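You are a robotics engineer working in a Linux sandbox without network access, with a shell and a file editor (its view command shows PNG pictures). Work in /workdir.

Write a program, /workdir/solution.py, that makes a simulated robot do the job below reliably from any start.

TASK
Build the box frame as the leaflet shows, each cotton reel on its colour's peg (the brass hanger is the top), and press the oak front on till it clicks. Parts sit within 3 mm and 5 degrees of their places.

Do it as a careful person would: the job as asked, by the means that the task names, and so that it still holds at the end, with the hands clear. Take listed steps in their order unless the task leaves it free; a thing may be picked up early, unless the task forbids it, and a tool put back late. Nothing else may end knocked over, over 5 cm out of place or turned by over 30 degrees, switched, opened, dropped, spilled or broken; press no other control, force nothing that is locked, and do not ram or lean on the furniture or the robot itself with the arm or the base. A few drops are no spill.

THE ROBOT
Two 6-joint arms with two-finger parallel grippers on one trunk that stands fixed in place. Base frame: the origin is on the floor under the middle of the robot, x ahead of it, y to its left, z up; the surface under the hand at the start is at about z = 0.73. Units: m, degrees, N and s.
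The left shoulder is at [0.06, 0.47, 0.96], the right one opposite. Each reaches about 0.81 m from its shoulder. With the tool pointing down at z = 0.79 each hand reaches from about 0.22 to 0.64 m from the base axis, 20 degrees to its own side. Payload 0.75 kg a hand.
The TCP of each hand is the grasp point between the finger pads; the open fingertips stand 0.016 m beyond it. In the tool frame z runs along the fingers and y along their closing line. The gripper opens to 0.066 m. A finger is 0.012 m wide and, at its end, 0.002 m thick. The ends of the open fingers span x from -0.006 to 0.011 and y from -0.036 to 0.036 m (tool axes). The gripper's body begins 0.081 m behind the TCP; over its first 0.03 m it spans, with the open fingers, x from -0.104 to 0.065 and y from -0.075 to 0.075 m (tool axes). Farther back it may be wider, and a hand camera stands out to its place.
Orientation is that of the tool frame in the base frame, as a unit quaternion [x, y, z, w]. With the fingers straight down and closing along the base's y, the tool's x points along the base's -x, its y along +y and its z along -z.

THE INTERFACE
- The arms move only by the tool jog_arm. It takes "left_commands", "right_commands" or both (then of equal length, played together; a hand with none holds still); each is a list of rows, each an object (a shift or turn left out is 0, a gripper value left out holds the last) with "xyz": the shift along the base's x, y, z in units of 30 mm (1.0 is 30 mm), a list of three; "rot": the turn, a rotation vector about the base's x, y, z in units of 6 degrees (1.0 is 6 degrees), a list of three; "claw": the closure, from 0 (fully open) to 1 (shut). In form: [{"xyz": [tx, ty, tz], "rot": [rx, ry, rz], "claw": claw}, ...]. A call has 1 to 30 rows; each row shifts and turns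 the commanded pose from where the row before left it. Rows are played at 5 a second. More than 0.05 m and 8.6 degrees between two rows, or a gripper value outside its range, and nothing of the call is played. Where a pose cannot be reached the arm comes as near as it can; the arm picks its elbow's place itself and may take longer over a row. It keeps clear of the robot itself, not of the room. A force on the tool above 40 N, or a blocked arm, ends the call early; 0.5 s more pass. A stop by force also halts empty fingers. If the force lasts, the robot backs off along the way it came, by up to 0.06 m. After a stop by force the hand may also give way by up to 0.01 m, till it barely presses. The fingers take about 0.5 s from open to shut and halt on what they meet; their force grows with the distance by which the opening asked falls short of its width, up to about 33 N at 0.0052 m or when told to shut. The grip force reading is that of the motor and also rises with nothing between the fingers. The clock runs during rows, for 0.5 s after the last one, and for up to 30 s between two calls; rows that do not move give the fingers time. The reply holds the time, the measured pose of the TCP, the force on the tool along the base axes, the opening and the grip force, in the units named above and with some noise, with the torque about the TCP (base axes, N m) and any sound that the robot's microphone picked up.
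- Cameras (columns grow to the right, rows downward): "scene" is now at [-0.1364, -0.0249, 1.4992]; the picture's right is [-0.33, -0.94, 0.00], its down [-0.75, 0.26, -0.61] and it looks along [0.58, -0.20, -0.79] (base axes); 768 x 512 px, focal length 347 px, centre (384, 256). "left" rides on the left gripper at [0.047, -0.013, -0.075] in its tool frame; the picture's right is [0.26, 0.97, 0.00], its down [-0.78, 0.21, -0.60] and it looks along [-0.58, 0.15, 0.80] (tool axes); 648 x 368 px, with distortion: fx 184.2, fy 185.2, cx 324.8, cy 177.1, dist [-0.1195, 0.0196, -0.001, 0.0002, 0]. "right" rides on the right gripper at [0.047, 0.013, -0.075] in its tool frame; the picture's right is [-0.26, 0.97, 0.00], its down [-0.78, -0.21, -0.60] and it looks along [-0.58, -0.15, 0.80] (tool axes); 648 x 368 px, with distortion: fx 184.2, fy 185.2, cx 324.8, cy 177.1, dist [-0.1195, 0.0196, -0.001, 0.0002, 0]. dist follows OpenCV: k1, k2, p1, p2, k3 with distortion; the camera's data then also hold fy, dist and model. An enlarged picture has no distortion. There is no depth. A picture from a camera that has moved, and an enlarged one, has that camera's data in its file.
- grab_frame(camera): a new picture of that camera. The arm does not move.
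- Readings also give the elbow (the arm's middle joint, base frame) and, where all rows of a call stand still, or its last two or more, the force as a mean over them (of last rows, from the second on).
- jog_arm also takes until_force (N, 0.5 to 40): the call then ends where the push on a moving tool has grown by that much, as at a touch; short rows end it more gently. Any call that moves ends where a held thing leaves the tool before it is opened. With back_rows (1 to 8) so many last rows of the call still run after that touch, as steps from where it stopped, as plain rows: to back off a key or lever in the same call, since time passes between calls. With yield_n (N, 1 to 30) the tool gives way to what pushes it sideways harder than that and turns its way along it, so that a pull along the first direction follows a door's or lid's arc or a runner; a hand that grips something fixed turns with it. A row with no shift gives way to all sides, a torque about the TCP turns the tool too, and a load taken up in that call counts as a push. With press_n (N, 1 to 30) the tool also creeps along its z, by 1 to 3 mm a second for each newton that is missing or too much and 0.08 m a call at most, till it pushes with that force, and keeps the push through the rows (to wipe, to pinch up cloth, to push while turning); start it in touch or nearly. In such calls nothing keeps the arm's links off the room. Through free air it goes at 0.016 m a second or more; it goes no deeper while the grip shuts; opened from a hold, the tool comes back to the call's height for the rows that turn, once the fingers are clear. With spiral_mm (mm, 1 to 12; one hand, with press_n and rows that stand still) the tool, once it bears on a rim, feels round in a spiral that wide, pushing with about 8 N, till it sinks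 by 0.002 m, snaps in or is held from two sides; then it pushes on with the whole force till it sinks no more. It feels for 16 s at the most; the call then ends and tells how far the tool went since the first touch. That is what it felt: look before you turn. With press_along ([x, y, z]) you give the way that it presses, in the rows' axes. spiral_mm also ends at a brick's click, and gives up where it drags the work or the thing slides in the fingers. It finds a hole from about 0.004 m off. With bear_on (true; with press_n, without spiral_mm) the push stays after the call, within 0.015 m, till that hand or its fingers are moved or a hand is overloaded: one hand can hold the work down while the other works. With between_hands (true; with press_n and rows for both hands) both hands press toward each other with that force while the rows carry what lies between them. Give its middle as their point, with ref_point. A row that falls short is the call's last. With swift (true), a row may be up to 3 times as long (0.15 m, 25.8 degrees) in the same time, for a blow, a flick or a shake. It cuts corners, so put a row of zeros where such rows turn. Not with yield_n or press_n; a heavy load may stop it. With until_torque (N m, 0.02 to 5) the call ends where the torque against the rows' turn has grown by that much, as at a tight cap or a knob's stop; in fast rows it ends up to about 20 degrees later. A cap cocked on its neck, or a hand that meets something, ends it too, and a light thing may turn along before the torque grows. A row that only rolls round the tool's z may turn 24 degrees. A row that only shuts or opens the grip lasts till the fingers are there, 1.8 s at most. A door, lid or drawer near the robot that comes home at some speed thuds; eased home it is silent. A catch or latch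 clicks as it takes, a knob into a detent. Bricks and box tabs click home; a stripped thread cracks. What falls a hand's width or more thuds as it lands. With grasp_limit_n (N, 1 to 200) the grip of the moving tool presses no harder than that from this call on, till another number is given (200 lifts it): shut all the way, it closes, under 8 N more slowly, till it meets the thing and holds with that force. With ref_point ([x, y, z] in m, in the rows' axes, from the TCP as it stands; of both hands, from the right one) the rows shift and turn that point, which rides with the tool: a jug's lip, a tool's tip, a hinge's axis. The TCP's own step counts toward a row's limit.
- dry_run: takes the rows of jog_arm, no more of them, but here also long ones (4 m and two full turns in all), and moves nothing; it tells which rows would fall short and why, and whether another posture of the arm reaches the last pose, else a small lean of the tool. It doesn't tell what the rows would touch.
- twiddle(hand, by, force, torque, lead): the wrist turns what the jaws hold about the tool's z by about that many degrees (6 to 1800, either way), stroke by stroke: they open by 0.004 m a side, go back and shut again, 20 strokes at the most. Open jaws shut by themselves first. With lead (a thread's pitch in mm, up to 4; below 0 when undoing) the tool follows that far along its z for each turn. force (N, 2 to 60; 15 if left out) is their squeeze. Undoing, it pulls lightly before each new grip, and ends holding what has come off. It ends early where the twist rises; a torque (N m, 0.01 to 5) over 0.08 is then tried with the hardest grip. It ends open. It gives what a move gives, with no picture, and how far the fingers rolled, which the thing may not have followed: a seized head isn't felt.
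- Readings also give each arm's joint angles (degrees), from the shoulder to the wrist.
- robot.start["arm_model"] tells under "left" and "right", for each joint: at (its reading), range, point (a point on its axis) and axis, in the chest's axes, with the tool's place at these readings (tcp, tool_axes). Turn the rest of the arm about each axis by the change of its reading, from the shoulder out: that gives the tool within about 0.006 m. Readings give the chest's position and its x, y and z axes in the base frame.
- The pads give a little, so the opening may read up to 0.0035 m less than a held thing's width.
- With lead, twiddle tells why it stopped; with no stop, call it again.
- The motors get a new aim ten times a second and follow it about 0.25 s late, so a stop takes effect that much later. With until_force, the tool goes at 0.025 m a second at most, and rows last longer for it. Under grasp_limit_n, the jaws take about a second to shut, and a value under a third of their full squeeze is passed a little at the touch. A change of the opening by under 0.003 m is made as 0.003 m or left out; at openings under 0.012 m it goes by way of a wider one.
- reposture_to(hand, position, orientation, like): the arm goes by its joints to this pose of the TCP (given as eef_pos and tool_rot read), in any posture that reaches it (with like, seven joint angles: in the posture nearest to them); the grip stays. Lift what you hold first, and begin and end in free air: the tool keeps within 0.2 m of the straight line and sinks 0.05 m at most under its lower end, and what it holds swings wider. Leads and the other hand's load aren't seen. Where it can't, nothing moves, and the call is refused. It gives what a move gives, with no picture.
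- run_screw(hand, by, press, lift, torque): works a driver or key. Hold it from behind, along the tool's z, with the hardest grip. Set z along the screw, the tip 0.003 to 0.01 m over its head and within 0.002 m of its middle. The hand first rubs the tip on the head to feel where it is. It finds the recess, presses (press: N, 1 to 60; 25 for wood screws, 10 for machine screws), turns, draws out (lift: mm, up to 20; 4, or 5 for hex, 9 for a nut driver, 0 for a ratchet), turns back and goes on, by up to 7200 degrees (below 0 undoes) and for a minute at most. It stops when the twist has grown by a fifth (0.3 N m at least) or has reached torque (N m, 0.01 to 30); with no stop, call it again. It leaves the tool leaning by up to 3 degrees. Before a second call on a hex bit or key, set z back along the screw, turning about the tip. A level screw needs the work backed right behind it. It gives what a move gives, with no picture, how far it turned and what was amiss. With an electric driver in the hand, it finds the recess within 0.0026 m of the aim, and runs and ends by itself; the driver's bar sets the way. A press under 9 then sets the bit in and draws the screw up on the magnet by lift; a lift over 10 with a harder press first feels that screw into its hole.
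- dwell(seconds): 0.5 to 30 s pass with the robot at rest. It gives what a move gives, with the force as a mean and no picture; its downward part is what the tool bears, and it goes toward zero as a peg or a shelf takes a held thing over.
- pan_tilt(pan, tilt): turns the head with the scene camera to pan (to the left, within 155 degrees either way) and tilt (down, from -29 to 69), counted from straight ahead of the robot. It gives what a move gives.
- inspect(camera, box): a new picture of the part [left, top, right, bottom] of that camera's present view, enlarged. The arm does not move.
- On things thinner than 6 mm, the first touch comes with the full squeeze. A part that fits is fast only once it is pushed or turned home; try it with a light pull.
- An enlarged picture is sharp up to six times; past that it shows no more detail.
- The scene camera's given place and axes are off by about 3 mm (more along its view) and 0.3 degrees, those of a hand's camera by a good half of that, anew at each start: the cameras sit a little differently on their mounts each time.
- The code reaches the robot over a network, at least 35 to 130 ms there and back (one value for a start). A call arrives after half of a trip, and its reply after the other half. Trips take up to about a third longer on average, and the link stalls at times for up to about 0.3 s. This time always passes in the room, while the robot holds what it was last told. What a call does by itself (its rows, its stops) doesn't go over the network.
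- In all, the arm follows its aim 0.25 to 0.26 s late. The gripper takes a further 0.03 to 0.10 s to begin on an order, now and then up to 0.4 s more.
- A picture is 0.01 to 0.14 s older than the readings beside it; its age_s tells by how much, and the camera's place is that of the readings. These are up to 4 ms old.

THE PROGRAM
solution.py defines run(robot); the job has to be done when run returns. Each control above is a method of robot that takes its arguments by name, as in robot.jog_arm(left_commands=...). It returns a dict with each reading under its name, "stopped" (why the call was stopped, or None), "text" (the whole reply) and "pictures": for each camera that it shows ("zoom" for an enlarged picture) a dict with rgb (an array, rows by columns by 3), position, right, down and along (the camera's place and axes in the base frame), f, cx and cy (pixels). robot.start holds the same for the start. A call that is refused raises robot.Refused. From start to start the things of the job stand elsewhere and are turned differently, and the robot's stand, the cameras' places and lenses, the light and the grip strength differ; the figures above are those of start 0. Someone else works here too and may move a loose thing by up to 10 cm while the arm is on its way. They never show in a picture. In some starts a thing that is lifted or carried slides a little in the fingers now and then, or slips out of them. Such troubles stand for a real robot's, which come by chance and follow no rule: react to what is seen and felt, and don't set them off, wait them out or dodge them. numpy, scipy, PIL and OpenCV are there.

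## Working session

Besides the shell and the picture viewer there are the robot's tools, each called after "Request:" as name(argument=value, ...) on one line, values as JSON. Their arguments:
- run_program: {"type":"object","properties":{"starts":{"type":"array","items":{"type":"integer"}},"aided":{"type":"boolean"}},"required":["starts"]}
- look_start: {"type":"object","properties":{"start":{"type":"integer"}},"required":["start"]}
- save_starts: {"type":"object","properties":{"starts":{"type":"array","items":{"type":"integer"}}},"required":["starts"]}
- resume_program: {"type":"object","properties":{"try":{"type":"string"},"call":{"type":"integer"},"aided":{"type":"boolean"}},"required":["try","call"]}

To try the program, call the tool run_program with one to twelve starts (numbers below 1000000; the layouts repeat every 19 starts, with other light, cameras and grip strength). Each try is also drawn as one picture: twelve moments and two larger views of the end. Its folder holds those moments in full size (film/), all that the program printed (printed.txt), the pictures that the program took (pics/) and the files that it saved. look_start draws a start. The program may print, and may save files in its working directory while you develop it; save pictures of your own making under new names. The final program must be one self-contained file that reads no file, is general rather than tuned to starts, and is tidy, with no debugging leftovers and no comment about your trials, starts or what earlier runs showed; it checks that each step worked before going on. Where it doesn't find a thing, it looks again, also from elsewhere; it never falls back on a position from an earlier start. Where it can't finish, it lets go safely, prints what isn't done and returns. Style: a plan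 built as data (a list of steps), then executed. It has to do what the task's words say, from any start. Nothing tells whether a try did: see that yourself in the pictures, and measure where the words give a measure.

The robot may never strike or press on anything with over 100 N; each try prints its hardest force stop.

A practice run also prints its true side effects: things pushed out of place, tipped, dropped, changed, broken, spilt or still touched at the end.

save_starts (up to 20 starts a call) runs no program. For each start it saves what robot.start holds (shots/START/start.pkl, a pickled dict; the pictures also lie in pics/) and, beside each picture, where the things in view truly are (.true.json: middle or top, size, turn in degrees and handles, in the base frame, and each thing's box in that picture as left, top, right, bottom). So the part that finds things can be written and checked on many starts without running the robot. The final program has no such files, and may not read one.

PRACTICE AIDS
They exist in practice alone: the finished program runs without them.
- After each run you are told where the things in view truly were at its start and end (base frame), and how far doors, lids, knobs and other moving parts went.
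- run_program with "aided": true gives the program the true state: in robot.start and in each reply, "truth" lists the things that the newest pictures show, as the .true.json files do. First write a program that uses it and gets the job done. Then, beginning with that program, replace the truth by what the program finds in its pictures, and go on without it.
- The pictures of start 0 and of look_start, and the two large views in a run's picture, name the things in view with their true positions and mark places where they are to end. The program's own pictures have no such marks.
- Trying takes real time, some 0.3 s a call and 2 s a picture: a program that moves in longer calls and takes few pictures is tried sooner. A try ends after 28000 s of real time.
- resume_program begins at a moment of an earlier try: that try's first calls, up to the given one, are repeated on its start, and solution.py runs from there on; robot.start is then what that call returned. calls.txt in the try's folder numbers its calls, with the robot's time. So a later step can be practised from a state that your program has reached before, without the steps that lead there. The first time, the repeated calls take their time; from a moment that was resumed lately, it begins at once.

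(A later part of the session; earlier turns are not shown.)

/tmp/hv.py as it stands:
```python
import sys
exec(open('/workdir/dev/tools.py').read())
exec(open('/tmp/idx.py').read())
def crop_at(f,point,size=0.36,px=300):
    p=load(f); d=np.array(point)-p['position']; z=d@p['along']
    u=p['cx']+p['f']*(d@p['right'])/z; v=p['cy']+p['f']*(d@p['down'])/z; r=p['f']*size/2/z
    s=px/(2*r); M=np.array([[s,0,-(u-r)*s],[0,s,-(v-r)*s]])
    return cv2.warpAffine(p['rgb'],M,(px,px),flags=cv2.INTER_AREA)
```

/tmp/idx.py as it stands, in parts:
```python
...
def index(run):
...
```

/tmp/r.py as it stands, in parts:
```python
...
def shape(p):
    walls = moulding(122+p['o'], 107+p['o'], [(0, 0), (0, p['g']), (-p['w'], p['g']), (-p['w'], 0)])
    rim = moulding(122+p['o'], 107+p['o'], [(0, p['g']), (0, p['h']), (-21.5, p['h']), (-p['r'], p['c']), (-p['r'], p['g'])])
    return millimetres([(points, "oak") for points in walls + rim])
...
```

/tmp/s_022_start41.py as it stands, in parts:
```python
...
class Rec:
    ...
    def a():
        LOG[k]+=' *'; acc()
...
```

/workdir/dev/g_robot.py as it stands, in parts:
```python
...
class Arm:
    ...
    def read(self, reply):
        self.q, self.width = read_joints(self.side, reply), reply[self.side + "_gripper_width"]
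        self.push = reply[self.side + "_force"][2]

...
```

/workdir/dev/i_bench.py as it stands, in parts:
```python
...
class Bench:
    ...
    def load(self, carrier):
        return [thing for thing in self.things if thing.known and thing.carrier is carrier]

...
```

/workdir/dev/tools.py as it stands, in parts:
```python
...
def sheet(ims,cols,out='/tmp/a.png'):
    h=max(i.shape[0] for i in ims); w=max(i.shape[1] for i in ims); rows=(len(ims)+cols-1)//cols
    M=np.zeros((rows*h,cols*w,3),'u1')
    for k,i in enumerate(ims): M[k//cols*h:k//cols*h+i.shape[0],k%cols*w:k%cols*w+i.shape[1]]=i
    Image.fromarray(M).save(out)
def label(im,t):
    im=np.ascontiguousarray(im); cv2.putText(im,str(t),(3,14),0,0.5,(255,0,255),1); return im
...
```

View /tmp/a.png

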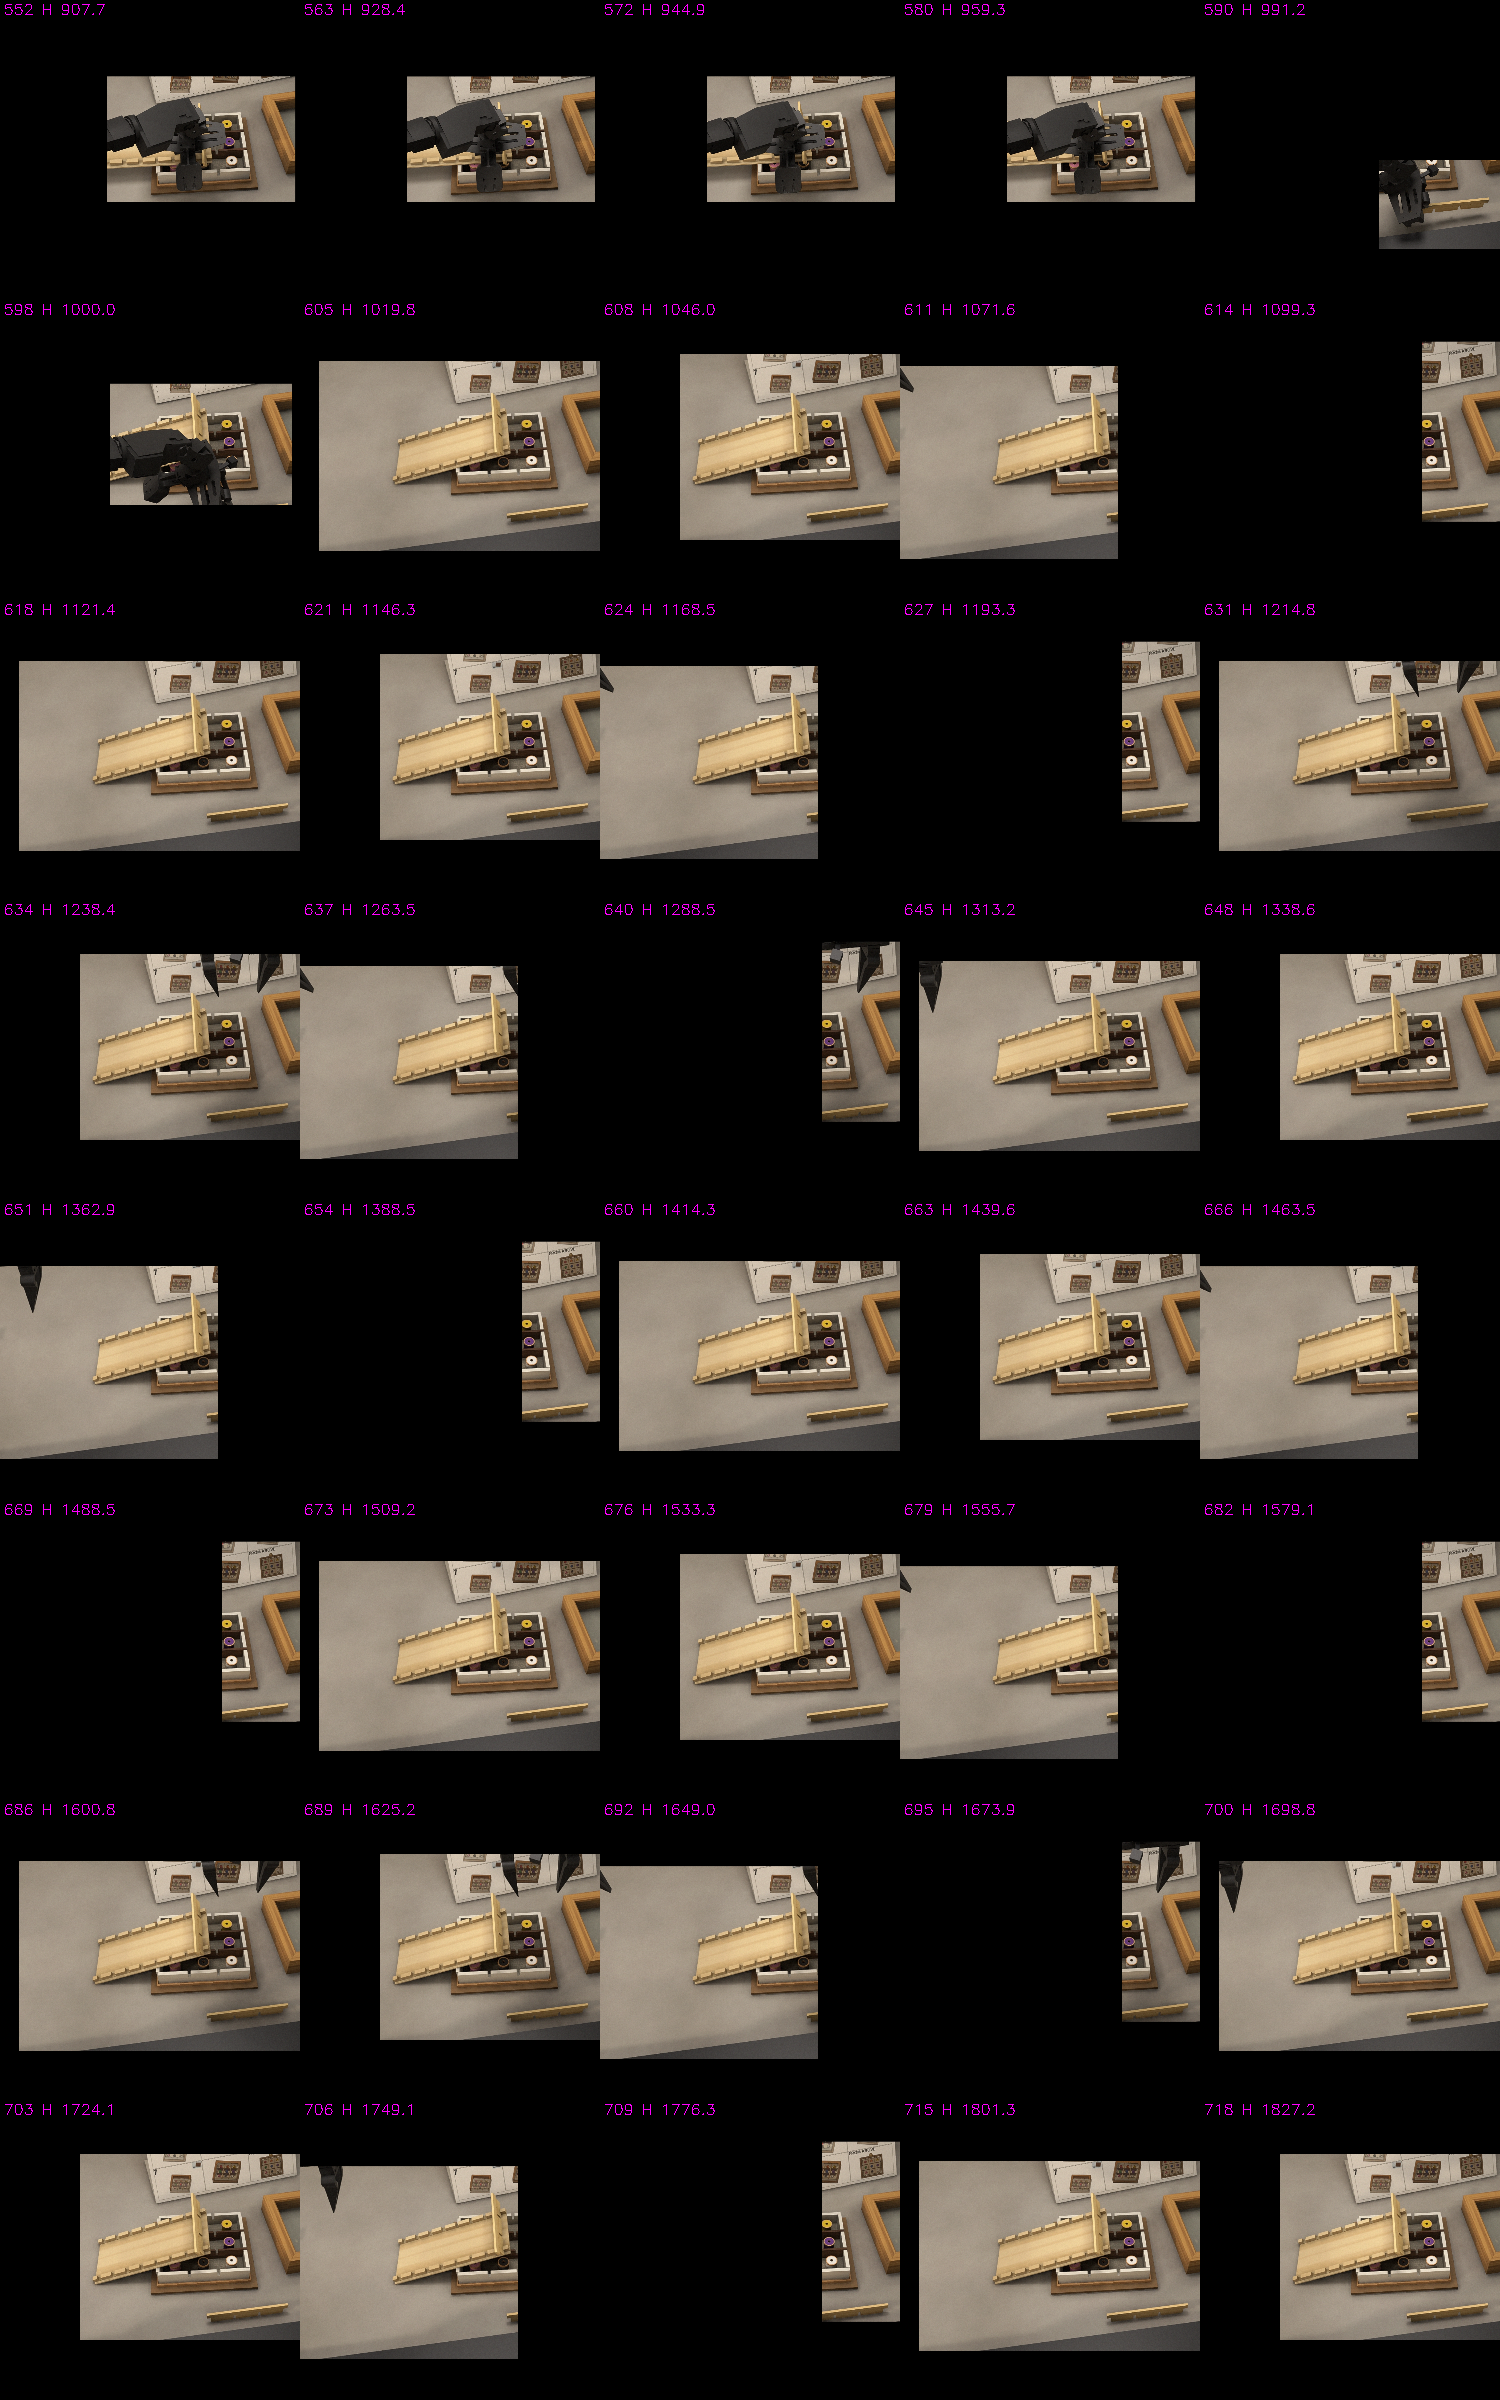

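```bash
cd /workdir && cat > /tmp/v2.py <<'E'
exec(open('/tmp/hv.py').read())
run=sys.argv[1]; ns=[int(x) for x in sys.argv[2:]]
ix,calls=index(run)
ims=[]
for n,t,k,f,p in ix:
    if n in ns or len(ns)==2 and ns[0]<=n<=ns[1]:
        im=load(f)['rgb']; h,w=im.shape[:2]; s=min(500/w,340/h); im=cv2.resize(im,None,fx=s,fy=s,interpolation=cv2.INTER_AREA); o=np.zeros((340,500,3),'u1'); o[:im.shape[0],:im.shape[1]]=im[:340,:500]
        ims.append(label(o,f'{n} {k} {t}'))
print(len(ims)); sheet(ims,3)
E
python /tmp/v2.py 045_start148 534 554
```

```text
12
```

View /tmp/a.png

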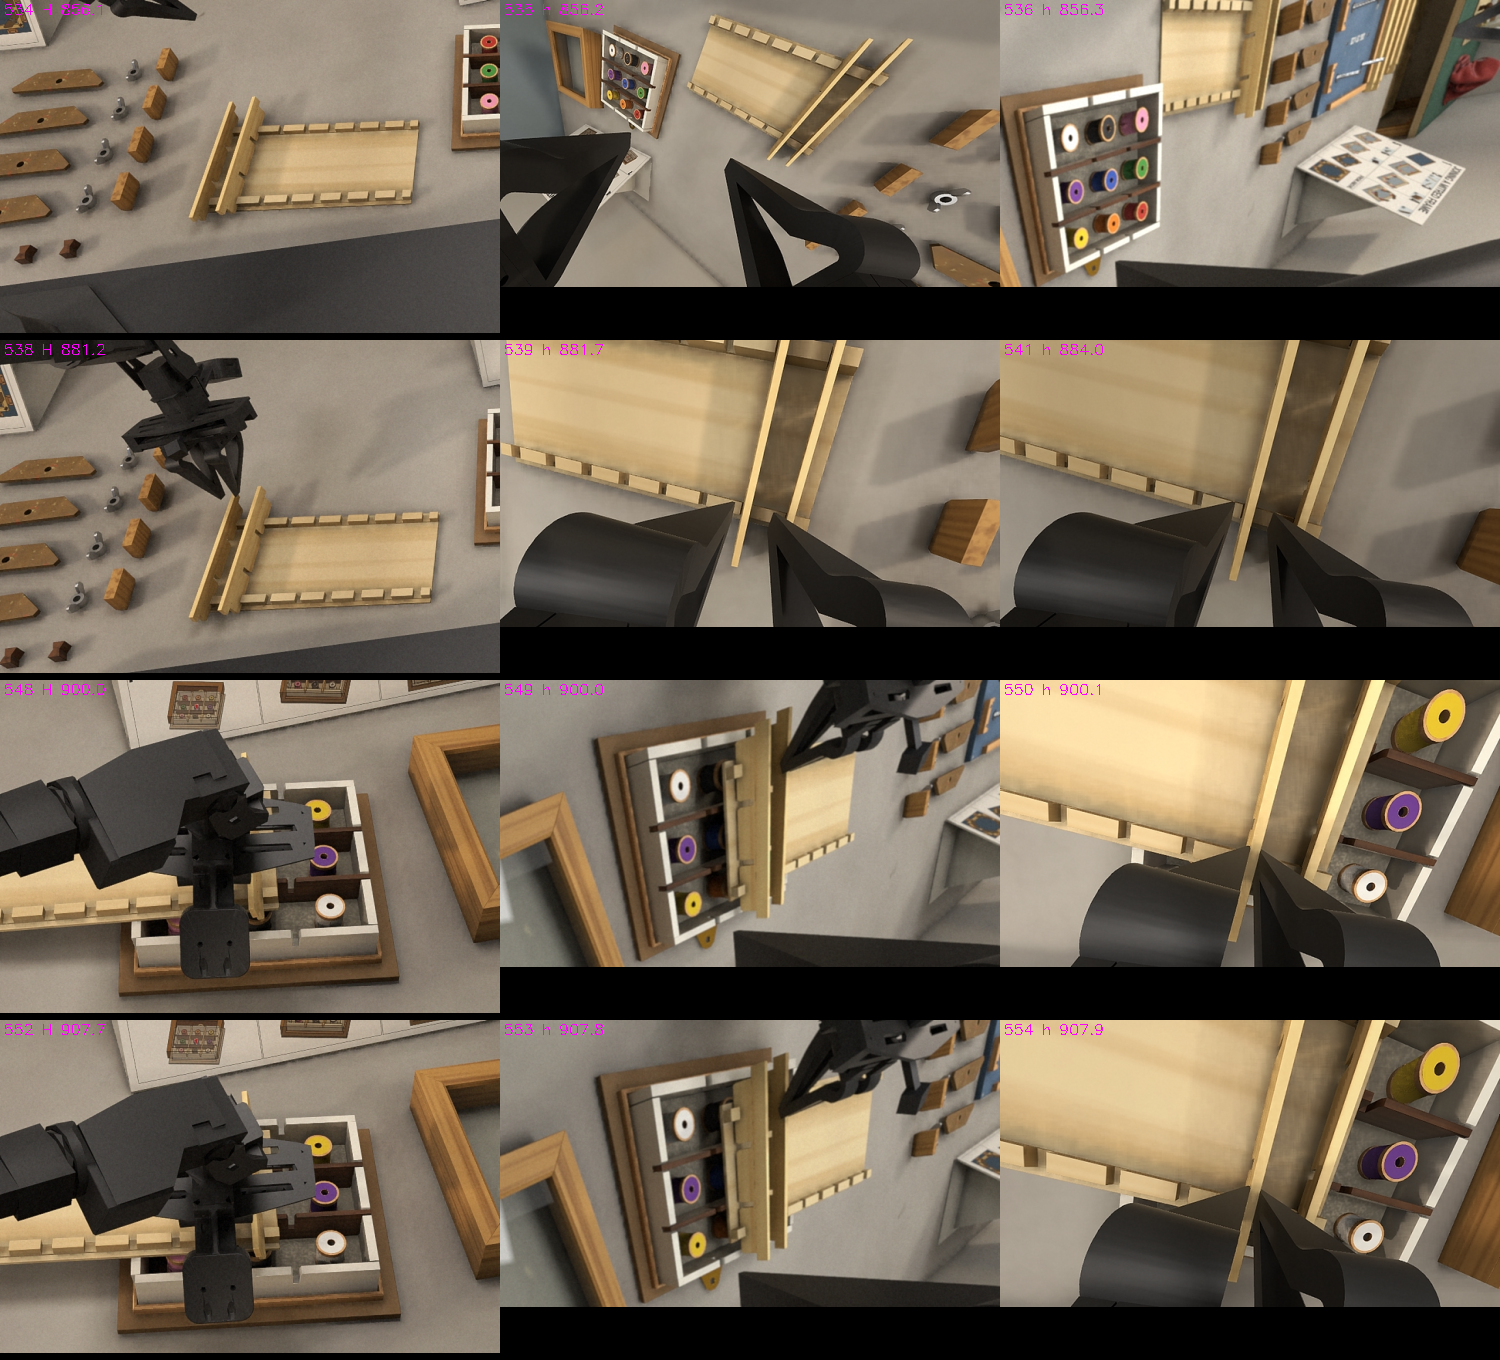

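```bash
cd /workdir && python /tmp/v2.py 045_start148 513 524; cp /tmp/a.png /tmp/b.png; awk '$1>560{printf "%s:%d:%s ",$1,$2,substr($4,1,1)}' runs/045_start155/calls.txt | cut -c1-3200; sed -n 1,104p dev/c_shapes.py
```

```text
9
561:988:i 562:988:i 563:996:j 564:996:i 565:996:i 566:996:i 567:1004:j 568:1006:j 569:1007:j 570:1008:j 571:1010:j 572:1011:j 573:1012:j 574:1015:j 575:1015:i 576:1015:i 577:1015:i 578:1022:i 579:1022:i 580:1022:i 581:1040:j 582:1042:j 583:1042:i 584:1042:i 585:1044:j 586:1045:i 587:1046:j 588:1048:j 589:1049:j 590:1051:j 591:1058:j 592:1061:j 593:1061:i 594:1061:i 595:1061:i 596:1070:j 597:1070:i 598:1070:i 599:1070:i 600:1077:j 601:1079:j 602:1081:j 603:1083:j 604:1085:j 605:1086:j 606:1088:j 607:1089:j 608:1091:j 609:1092:j 610:1095:j 611:1095:i 612:1095:i 613:1095:i 614:1101:i 615:1102:i 616:1102:i 617:1114:j 618:1116:j 619:1123:j 620:1124:j 621:1126:j 622:1128:j 623:1128:i 624:1128:i 625:1128:i 626:1165:j 627:1166:j 628:1166:i 629:1167:i 630:1170:j 631:1170:i 632:1173:j 633:1175:j 634:1176:j 635:1178:j 636:1185:j 637:1191:j 638:1191:i 639:1191:i 640:1191:i 641:1193:j 642:1195:j 643:1196:j 644:1199:j 645:1201:j 646:1210:j 647:1215:j 648:1215:i 649:1216:i 650:1219:j 651:1219:i 652:1222:j 653:1224:j 654:1225:j 655:1227:j 656:1228:j 657:1230:j 658:1233:j 659:1239:j 660:1241:j 661:1249:j 662:1249:i 663:1249:i 664:1250:i 665:1252:j 666:1252:i 667:1254:j 668:1255:j 669:1257:j 670:1259:j 671:1266:j 672:1267:j 673:1267:i 674:1267:i 675:1267:i 676:1269:j 677:1270:j 678:1271:j 679:1272:j 680:1274:j 681:1276:j 682:1281:j 683:1282:j 684:1282:i 685:1282:i 686:1282:i 687:1299:i 688:1299:i 689:1299:i 690:1322:j 691:1322:i 692:1322:i 693:1322:i 694:1324:j 695:1326:j 696:1331:j 697:1332:j 698:1332:i 699:1332:i 700:1332:i 701:1352:j 702:1352:i 703:1353:i 704:1355:j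 705:1355:i 706:1357:j 707:1358:j 708:1360:j 709:1362:j 710:1369:j 711:1372:j 712:1372:i 713:1372:i 714:1372:i 715:1375:j 716:1376:i 717:1378:j 718:1378:i 719:1380:j 720:1381:j 721:1383:j 722:1385:j 723:1387:j 724:1393:j 725:1397:j 726:1404:j 727:1404:i 728:1404:i 729:1404:i 730:1411:j 731:1412:i 732:1412:i 733:1412:i 734:1419:j 735:1421:j 736:1422:j 737:1424:j 738:1425:j 739:1426:j 740:1428:j 741:1430:j 742:1430:i 743:1431:i 744:1431:i 745:1437:i 746:1437:i 747:1437:i 748:1447:j 749:1450:j 750:1455:j 751:1458:j 752:1459:j 753:1459:i 754:1459:i 755:1459:i 756:1482:j 757:1482:i 758:1484:j 759:1487:j 760:1491:j 761:1492:j 762:1492:i 763:1492:i 764:1492:i 765:1512:j 766:1512:i 767:1513:i 768:1515:j 769:1515:i 770:1516:j 771:1518:j 772:1519:j 773:1520:j 774:1522:j 775:1528:j 776:1528:i 777:1528:i 778:1528:i 779:1536:j 780:1539:j 781:1539:i 782:1541:j 783:1541:i 784:1543:j 785:1545:j 786:1546:j 787:1547:j 788:1549:j 789:1553:j 790:1558:j 791:1558:i 792:1558:i 793:1558:i 794:1566:j 795:1566:i 796:1566:i 797:1566:i 798:1573:j 799:1575:j 800:1577:j 801:1579:j 802:1580:j 803:1581:j 804:1583:j 805:1584:j 806:1586:j 807:1589:j 808:1589:i 809:1589:i 810:1589:i 811:1595:i 812:1595:i 813:1595:i 814:1607:j 815:1610:j 816:1616:j 817:1618:j 818:1622:j 819:1622:i 820:1622:i 821:1622:i 822:1624:j 823:1626:j 824:1627:j 825:1630:j 826:1632:j 827:1635:j 828:1638:j 


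# ---------------------------------------------------------------- the kit, its rack, the room and the hands (mm)

PEGS = [(x, y) for y in (55, 0, -55) for x in (-65, 0, 65)]


def back_shape():
    """The origin is under the middle of the board; x runs along it and y toward the hanger."""
    rim = moulding(100, 85, [(3.2, 10), (3.2, 18.3), (7.8, 18.3), (7.8, 10)])
    pegs = [lathe([(2.95, 20), (2.95, 35.8), (1.7, 38)], x, y, 16) for x, y in PEGS]
    return millimetres([(slabs((122, 106.8, 2.7), (122, 106.8, 9.8)), "board"),
                        (slabs((94.5, 79.5, 10), (94.5, 79.5, 19), (93.5, 78.5, 20)), "felt"),
                        (lathe([(14.7, 2), (14.7, 3.2)], 0, 121.5, 16) + block(-22.3, 22.3, 106, 107, 2, 3.2), "brass")]
                       + [(points, "oak") for points in rim] + [(points, "beech") for points in pegs])


def strip_shape(material, thickness, middles, ends):
    """A strip along x about its centre, from the right halves of its middle pieces and its right end pieces."""
    outlines = [half + [(-x, z) for x, z in half] for half in middles]
    outlines += [[(side * x, z) for x, z in piece] for piece in ends for side in (-1, 1)]
    return millimetres([([(x, side * thickness / 2, z) for x, z in outline for side in (-1, 1)], material)
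                        for outline in outlines])


def lining_shape(end, notch):
    return strip_shape("paint", 8, [[(end, 7), (end, -20.6), (end - 1.5, -21)],
                                    [(notch - 2.8, 7), (notch - 2.8, 17.3), (notch - 4.2, 21)]],
                       [[(notch + 2.8, 7), (notch + 2.8, 17.3), (notch + 4.2, 21), (end, 21), (end, 7)]])


def long_divider_shape():
    return strip_shape("walnut", 5, [[(94.25, -0.2), (94.25, -13.2), (92.45, -16)],
                                     [(29.5, -0.2), (29.5, 13), (28.15, 16)]],
                       [[(35.5, -0.2), (35.5, 13), (36.85, 16), (94.25, 16), (94.25, -0.2)],
                        [(94.25, 16), (103, 16), (103, 3.4), (94.25, 3.4)]])


def short_divider_shape():
    return strip_shape("birch", 5, [[(79.25, 0.2), (79.25, 16)], [(24.5, 0.2), (24.5, -13), (23.15, -16)]],
                       [[(30.5, 0.2), (30.5, -13), (31.85, -16), (77.45, -16), (79.25, -13), (79.25, 0.2)],
                        [(79.25, 16), (88, 16), (88, 3.4), (79.25, 3.4)]])


def reel_shape(colour):
    return millimetres([(lathe([(13, -13.9), (13, -10)]), "beech"), (lathe([(13, 10), (13, 13.9)]), "beech"),
                        (lathe([(12.15, -10), (12.15, 10)]), colour),
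                        (lathe([(11.05, -13.95), (11.05, 13.95)]), colour),
                        (lathe([(3.75, -14), (3.75, 14)], count=12), "hole")])


def front_shape():
    walls = moulding(122, 107, [(0, 0), (0, 46.5), (-12.2, 46.5), (-12.2, 0)])
    rim = moulding(122, 107, [(0, 46.5), (0, 54), (-21.8, 54), (-24, 51.8), (-24, 46.5)])
    return millimetres([(points, "oak") for points in walls + rim])


RACK_SLOTS = (np.arange(8) - 3.5) * 36


def rack_shape():
    gaps = np.repeat([4.7, 3.2], 4)
    teeth = [block(x - 5.5, x + 5.5, a, b, 6, 15.5) for x in (-55, 55)
             for a, b in zip([-142, *(RACK_SLOTS + gaps)], [*(RACK_SLOTS - gaps), 140.5])]
    return millimetres([(points, "rack") for points in [block(-65, 65, -142, 140.5, 0, 6)] + teeth])


def leaflet_shape():
    """The sheet, then its title and figures. The origin is the middle of its foot; it leans back toward +x."""
    figures = [block(-0.5, 0, y - 32, y + 32, z - 28, z + 28) for y in (-135, 0, 135) for z in (45, 212)]
    parts = [(block(0, 3, -210, 210, 0, 300), "paper"), (block(-0.5, 0, -190, 195, 268, 288), "table")]
    return moved(millimetres(parts + [(points, "rack") for points in figures]), turn(y=30 * DEG))


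def moved(parts, T):
    return [(apply(T, points), material) for points, material in parts]


def finger_shape(width):
    """In the tool's frame, at this opening."""
    tip = [(x, y, 15.9) for x in (-2.06, 7.82) for y in (0, 1.76)]
    root = [(-21.8, 5.4, -40), (24, 5.4, -40), (-21.8, 26, -40), (19, 26, -40)]
    return millimetres([([(x, side * (width / MM / 2 + y), z) for x, y, z in tip + root], "robot") for side in (-1, 1)])


@lru_cache(None)
def hand_body(opening):
    """The hand at an opening in whole mm, with its two cameras."""
    knuckle = [(x, y, z) for x, z in ((21, -33), (31, -48), (27, -66), (-20, -33), (-27, -66)) for y in (5, 30)]
    knuckles = [[(x, side * (opening / 2 + y), z) for x, y, z in knuckle] for side in (-1, 1)]
    blocks = [block(-30, 32, -78, 78, -115, -66), block(30, 65, -32, 32, -115, -78),
              block(-104, -30, -26, 26, -145, -82), block(-45, 45, -45, 45, -230, -115)]
    return Body(finger_shape(opening * MM) + millimetres([(points, "robot") for points in knuckles + blocks]), 8 * MM)


def blocks_body(material, *sizes, spacing=10 * MM):
    return Body(millimetres([(block(*size), material) for size in sizes]), spacing)


LINK = blocks_body("robot", (-35, 35, -40, 40, -25, 310), spacing=30 * MM)
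TABLE_TOP = blocks_body("table", (-500, 2000, -2000, 2000, 600, 730), spacing=9)
TRUNK = blocks_body("robot", (-400, 167, -600, 600, 700, 835), (-40, 135, -560, -380, 835, 1000),
                    (-40, 135, 380, 560, 835, 1000), spacing=9)
WALL = blocks_body("wall", (-300, 1000, -300, 0, 0, 900))
```

View /tmp/b.png

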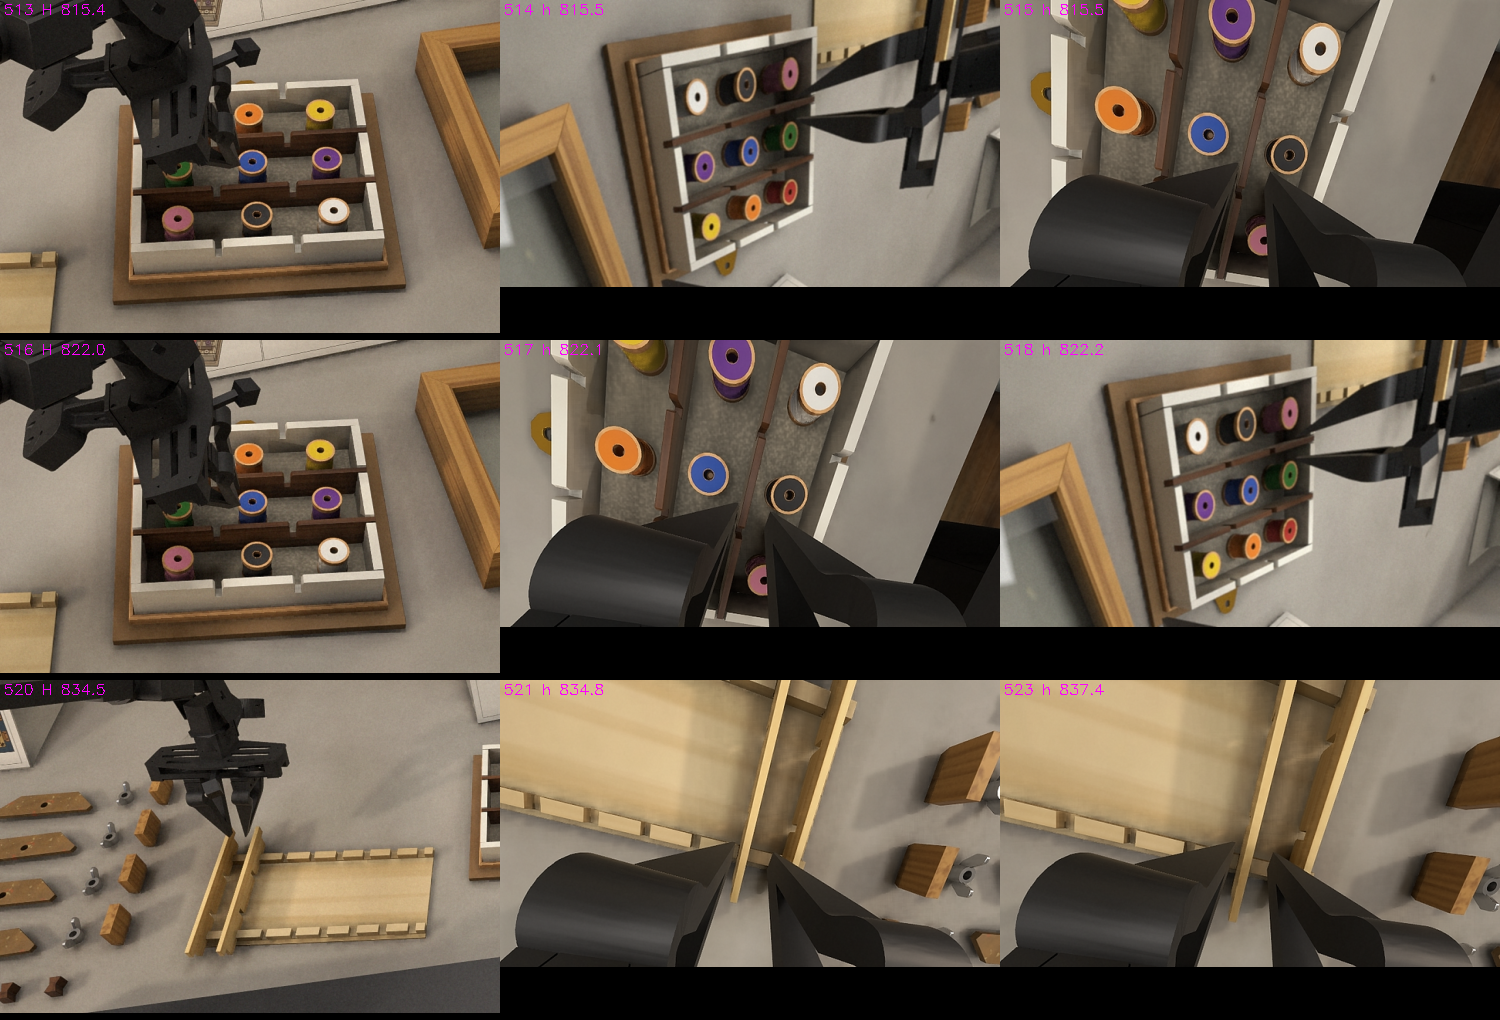

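```bash
cd /workdir && python /tmp/v2.py 045_start155 611 612 613 614 615 616 623 624 625 628 629 631
```

```text
12
```

View /tmp/a.png

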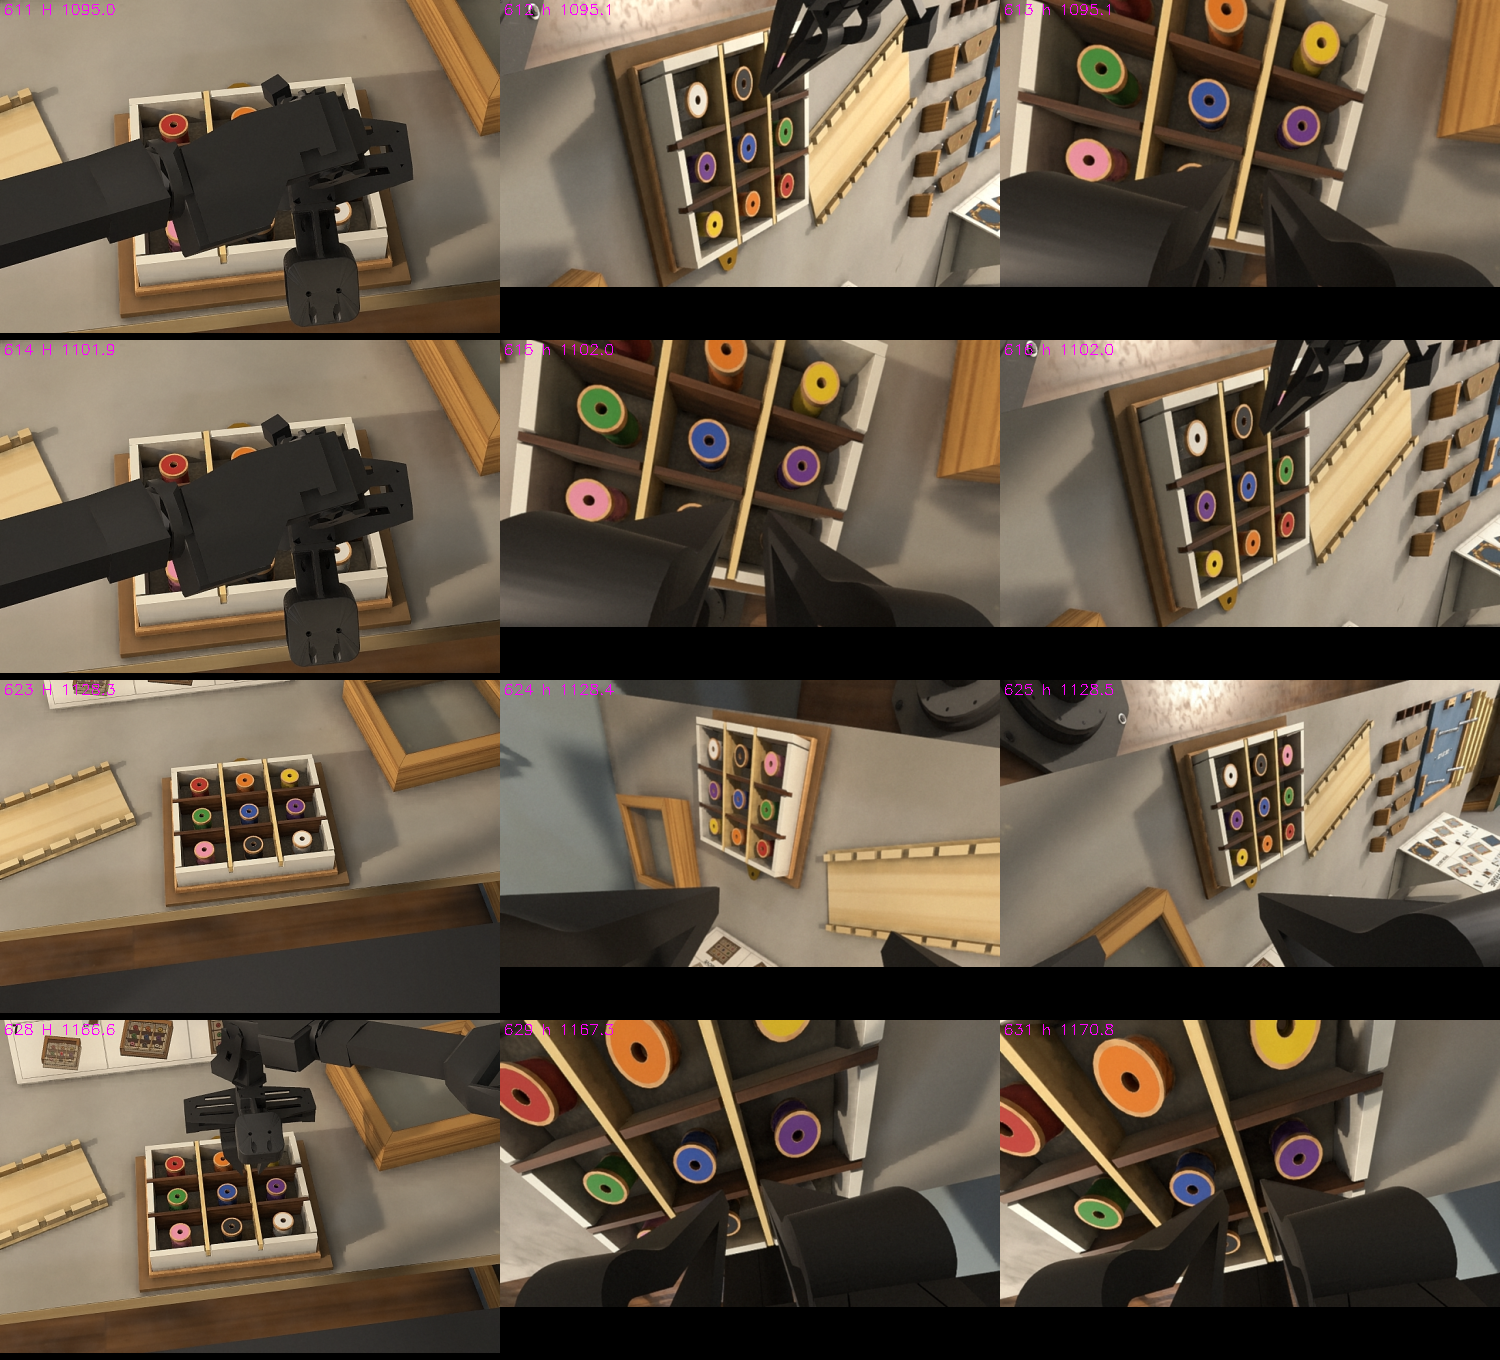

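```bash
cd /workdir && python /tmp/v2.py 045_start155 638 648 662 673 684 687 691 698 702 712 753 757 762 766 819
```

```text
15
```

View /tmp/a.png

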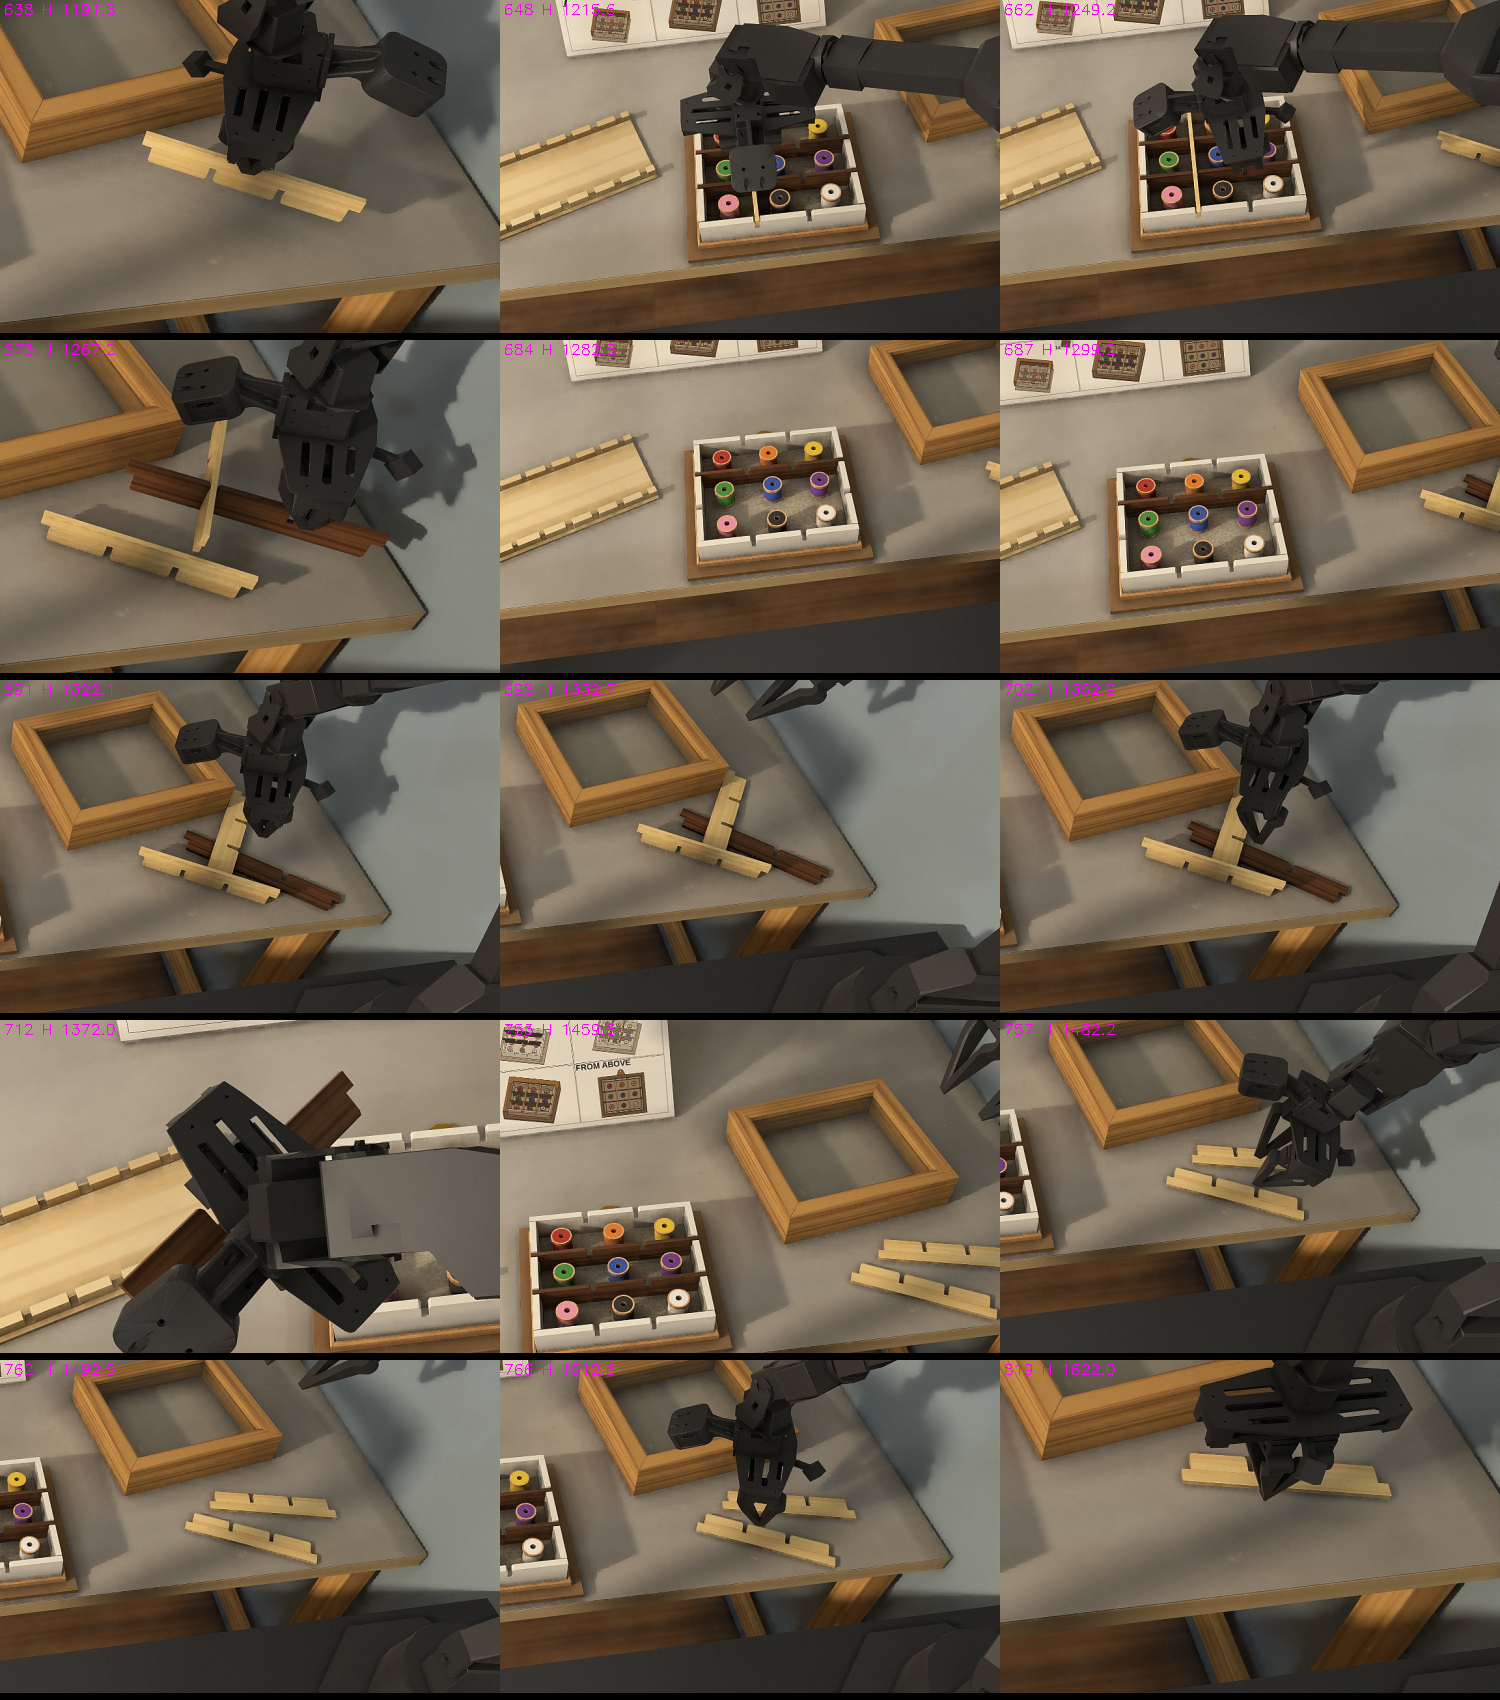

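```bash
cd /workdir && for d in runs/031_* runs/035_* runs/042_*; do [ -f $d/log.txt ] && { echo $d; awk '/STEP 11 /,/STEP 12 /' $d/log.txt | grep -E "HAUL|TOW" | sed -e 's/rel .*back/back/' | cut -c1-170; }; done 2>/dev/null | head -110
```

```text
runs/031_start100
runs/031_start101
runs/031_start102
runs/031_start103
[334] HAUL back right c0.1 tip[-0. -0. 31.] lean-8 cam45 5 [-79.    0.   -0.5   0.1   0.   -0. ]
[344]   TOW err [ 6.2 -2.1  0.1 -0.   0.   0.3] slip [ 0.9  0.5  2.4 -0.2  0.7 -0.4] back [416.2 -93.9]
runs/031_start104
runs/031_start105
runs/031_start106
[291] HAUL back right c0.1 tip[ 0.  0. 31.] lean-8 cam45 3 [-36.6   0.   -0.3   0.1   0.    0. ]
[305]   TOW err [ 6.8 -2.1  0.1 -0.  -0.  -0. ] slip [ 1.3  0.8  2.6 -0.2  0.3 -0.7] back [416.8 -53. ]
runs/031_start107
[319] HAUL back right c0.1 tip[-0. -0. 31.] lean-8 cam45 5 [-70.9 -20.   -0.3   0.1   0.    0. ]
[330]   TOW err [ 7.6 -1.6  0.  -0.  -0.  -0. ] slip [-1.5 -1.2  3.4 -0.7  0.9 -0.4] back [417.6 -80.1]
runs/031_start108
runs/031_start109
[298] HAUL back right c0.0 tip[-0.  0. 31.] lean-0 cam-135 4 [-51.8   0.   -0.8  -0.   -0.   -0. ]
[309]   TOW err [ 6.8 -3.5  0.2 -0.   0.   0.1] slip [ 0.2  1.3  1.  -0.4  0.1 -0.5] back [416.8 -79.9]
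runs/031_start110
runs/031_start111
runs/035_start112
[283] HAUL back right c0.0 tip[-0.  0. 31.] lean-0 cam-45 4 [-45.8 -21.8  -0.5   0.1   0.   -0. ]
[293]   TOW err [ 5.8  2.6  0.1 -0.  -0.  -0.2] slip [ 0.4 -0.9  2.6  0.9  0.7  0.3] back [ 415.8 -197.4]
runs/035_start113
runs/035_start114
runs/035_start115
runs/035_start116
[273] HAUL back right c0.1 tip[ 0.5 -0.5 31. ] lean-8 cam135 5 [-67.9 -40.   -0.7  -0.   -0.   -0. ]
[285]   TOW err [ 6.9  3.1  0.2 -0.   0.   0.2] slip [-0.   0.2  5.8 -0.8 -0.5 -0.5] back [ 416.9 -110. ]
runs/035_start117
[297] HAUL back right c0.2 tip[-1.   1.  31.2] lean-16 cam-45 7 [-103.     0.     0.2    0.     0.1   -0. ]
[307]   TOW err [ 7.7 -0.8  0.1  0.  -0.  -0.1] slip [ 0.6 -1.1  3.5  0.7  0.3 -0.3] back [452.  -48.4]
[310]   TOW err [ 2.6  0.4  0.  -0.  -0.   0. ] slip [ 0.7 -1.3  3.1  0.2  0.3 -0.4] back [412.6 -47.1]
runs/035_start118
[325] HAUL back right c0.0 tip[-0. -0. 31.] lean-0 cam30 3 [-36.8   0.   -0.3  -0.    0.    0. ]
[338]   TOW err [10.1 -1.3  0.   0.  -0.  -0.1] slip [ 0.8 -0.8  4.2  1.   0.2 -0.1] back [420.1 -81.4]
[341]   TOW err [ 4.2 -1.4  0.   0.  -0.  -0. ] slip [-0.1 -1.   4.   0.6  0.3 -0.1] back [414.2 -81.5]
runs/035_start119
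runs/035_start120
runs/035_start121
runs/035_start122
[344] HAUL back right c0.1 tip[-0.6 -0.3 31. ] lean-8 cam30 5 [-79.    0.   -0.6   0.1  -0.   -0. ]
[355]   TOW err [ 9.   0.5  0.1 -0.   0.   0.5] slip [ 0.2  0.3  3.9 -0.3  1.2 -0.9] back [419.  -91.6]
[358]   TOW err [ 3.   0.9  0.1 -0.   0.   0.5] slip [ 0.3  0.3  2.8 -0.5  0.3 -1.1] back [413.  -91.1]
runs/035_start123
[329] HAUL back right c0.2 tip[-1.  -1.  31.2] lean-16 cam45 6 [-83.8   0.   -0.1  -0.    0.   -0. ]
[339]   TOW err [ 7.4 -1.8 -0.   0.  -0.  -0. ] slip [ 1.3  0.1  3.7 -0.1  0.7  0. ] back [434.2 -49.7]
[342]   TOW err [ 3.   0.7 -0.  -0.   0.  -0.1] slip [ 1.   0.2  3.3 -0.5  0.6 -0.2] back [413.  -47.2]
runs/042_start20
runs/042_start22
[404] HAUL back right c0.2 tip[-1.   1.  31.2] lean-16 cam-45 7 [-102.3   20.    -0.3   -0.     0.     0. ]
[416]   TOW err [11.9 -5.   0.1  0.   0.   0.4] slip [ 0.  -1.5  4.6  0.9  0.4 -1.1] back [456.  -38.8]
[419]   TOW err [ 3.   0.5  0.1  0.  -0.   0.4] slip [-0.2 -1.4  2.1  0.   0.1 -1.5] back [413.  -26.6]
runs/042_start27
[291] HAUL back right c0.1 tip[-0.6 -0.3 31. ] lean-8 cam30 5 [-79.1   0.   -0.7   0.1   0.   -0. ]
[304]   TOW err [ 8.5 -2.   0.2 -0.  -0.  -0.1] slip [ 1.1  0.4  4.3 -0.3  0.8 -0.6] back [418.5 -94.3]
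runs/042_start31
[294] HAUL back right c0.1 tip[-0.5 -0.5 31. ] lean-8 cam45 5 [-71.1 -20.   -0.7   0.1   0.   -0. ]
[305]   TOW err [ 7.4 -0.3  0.1 -0.  -0.  -0. ] slip [-0.1  0.1  3.5 -0.6  1.  -0.3] back [417.4 -78.9]
runs/042_start34
```

```bash
cd /workdir && python - <<'E'
exec(open('/tmp/hv.py').read())
ix,calls=index('045_start154')
for n,t,k,f,p in ix:
    if n==311: a=load(f)['rgb']
    if n==310: b=load(f)['rgb']
print(a.shape,b.shape)
o=np.zeros((max(a.shape[0],b.shape[0]),a.shape[1]+b.shape[1],3),'u1'); o[:a.shape[0],:a.shape[1]]=a; o[:b.shape[0],a.shape[1]:]=b
cv2.imwrite('/tmp/a.png',o[...,::-1])
E
```

```text
(372, 648, 3) (512, 768, 3)
```

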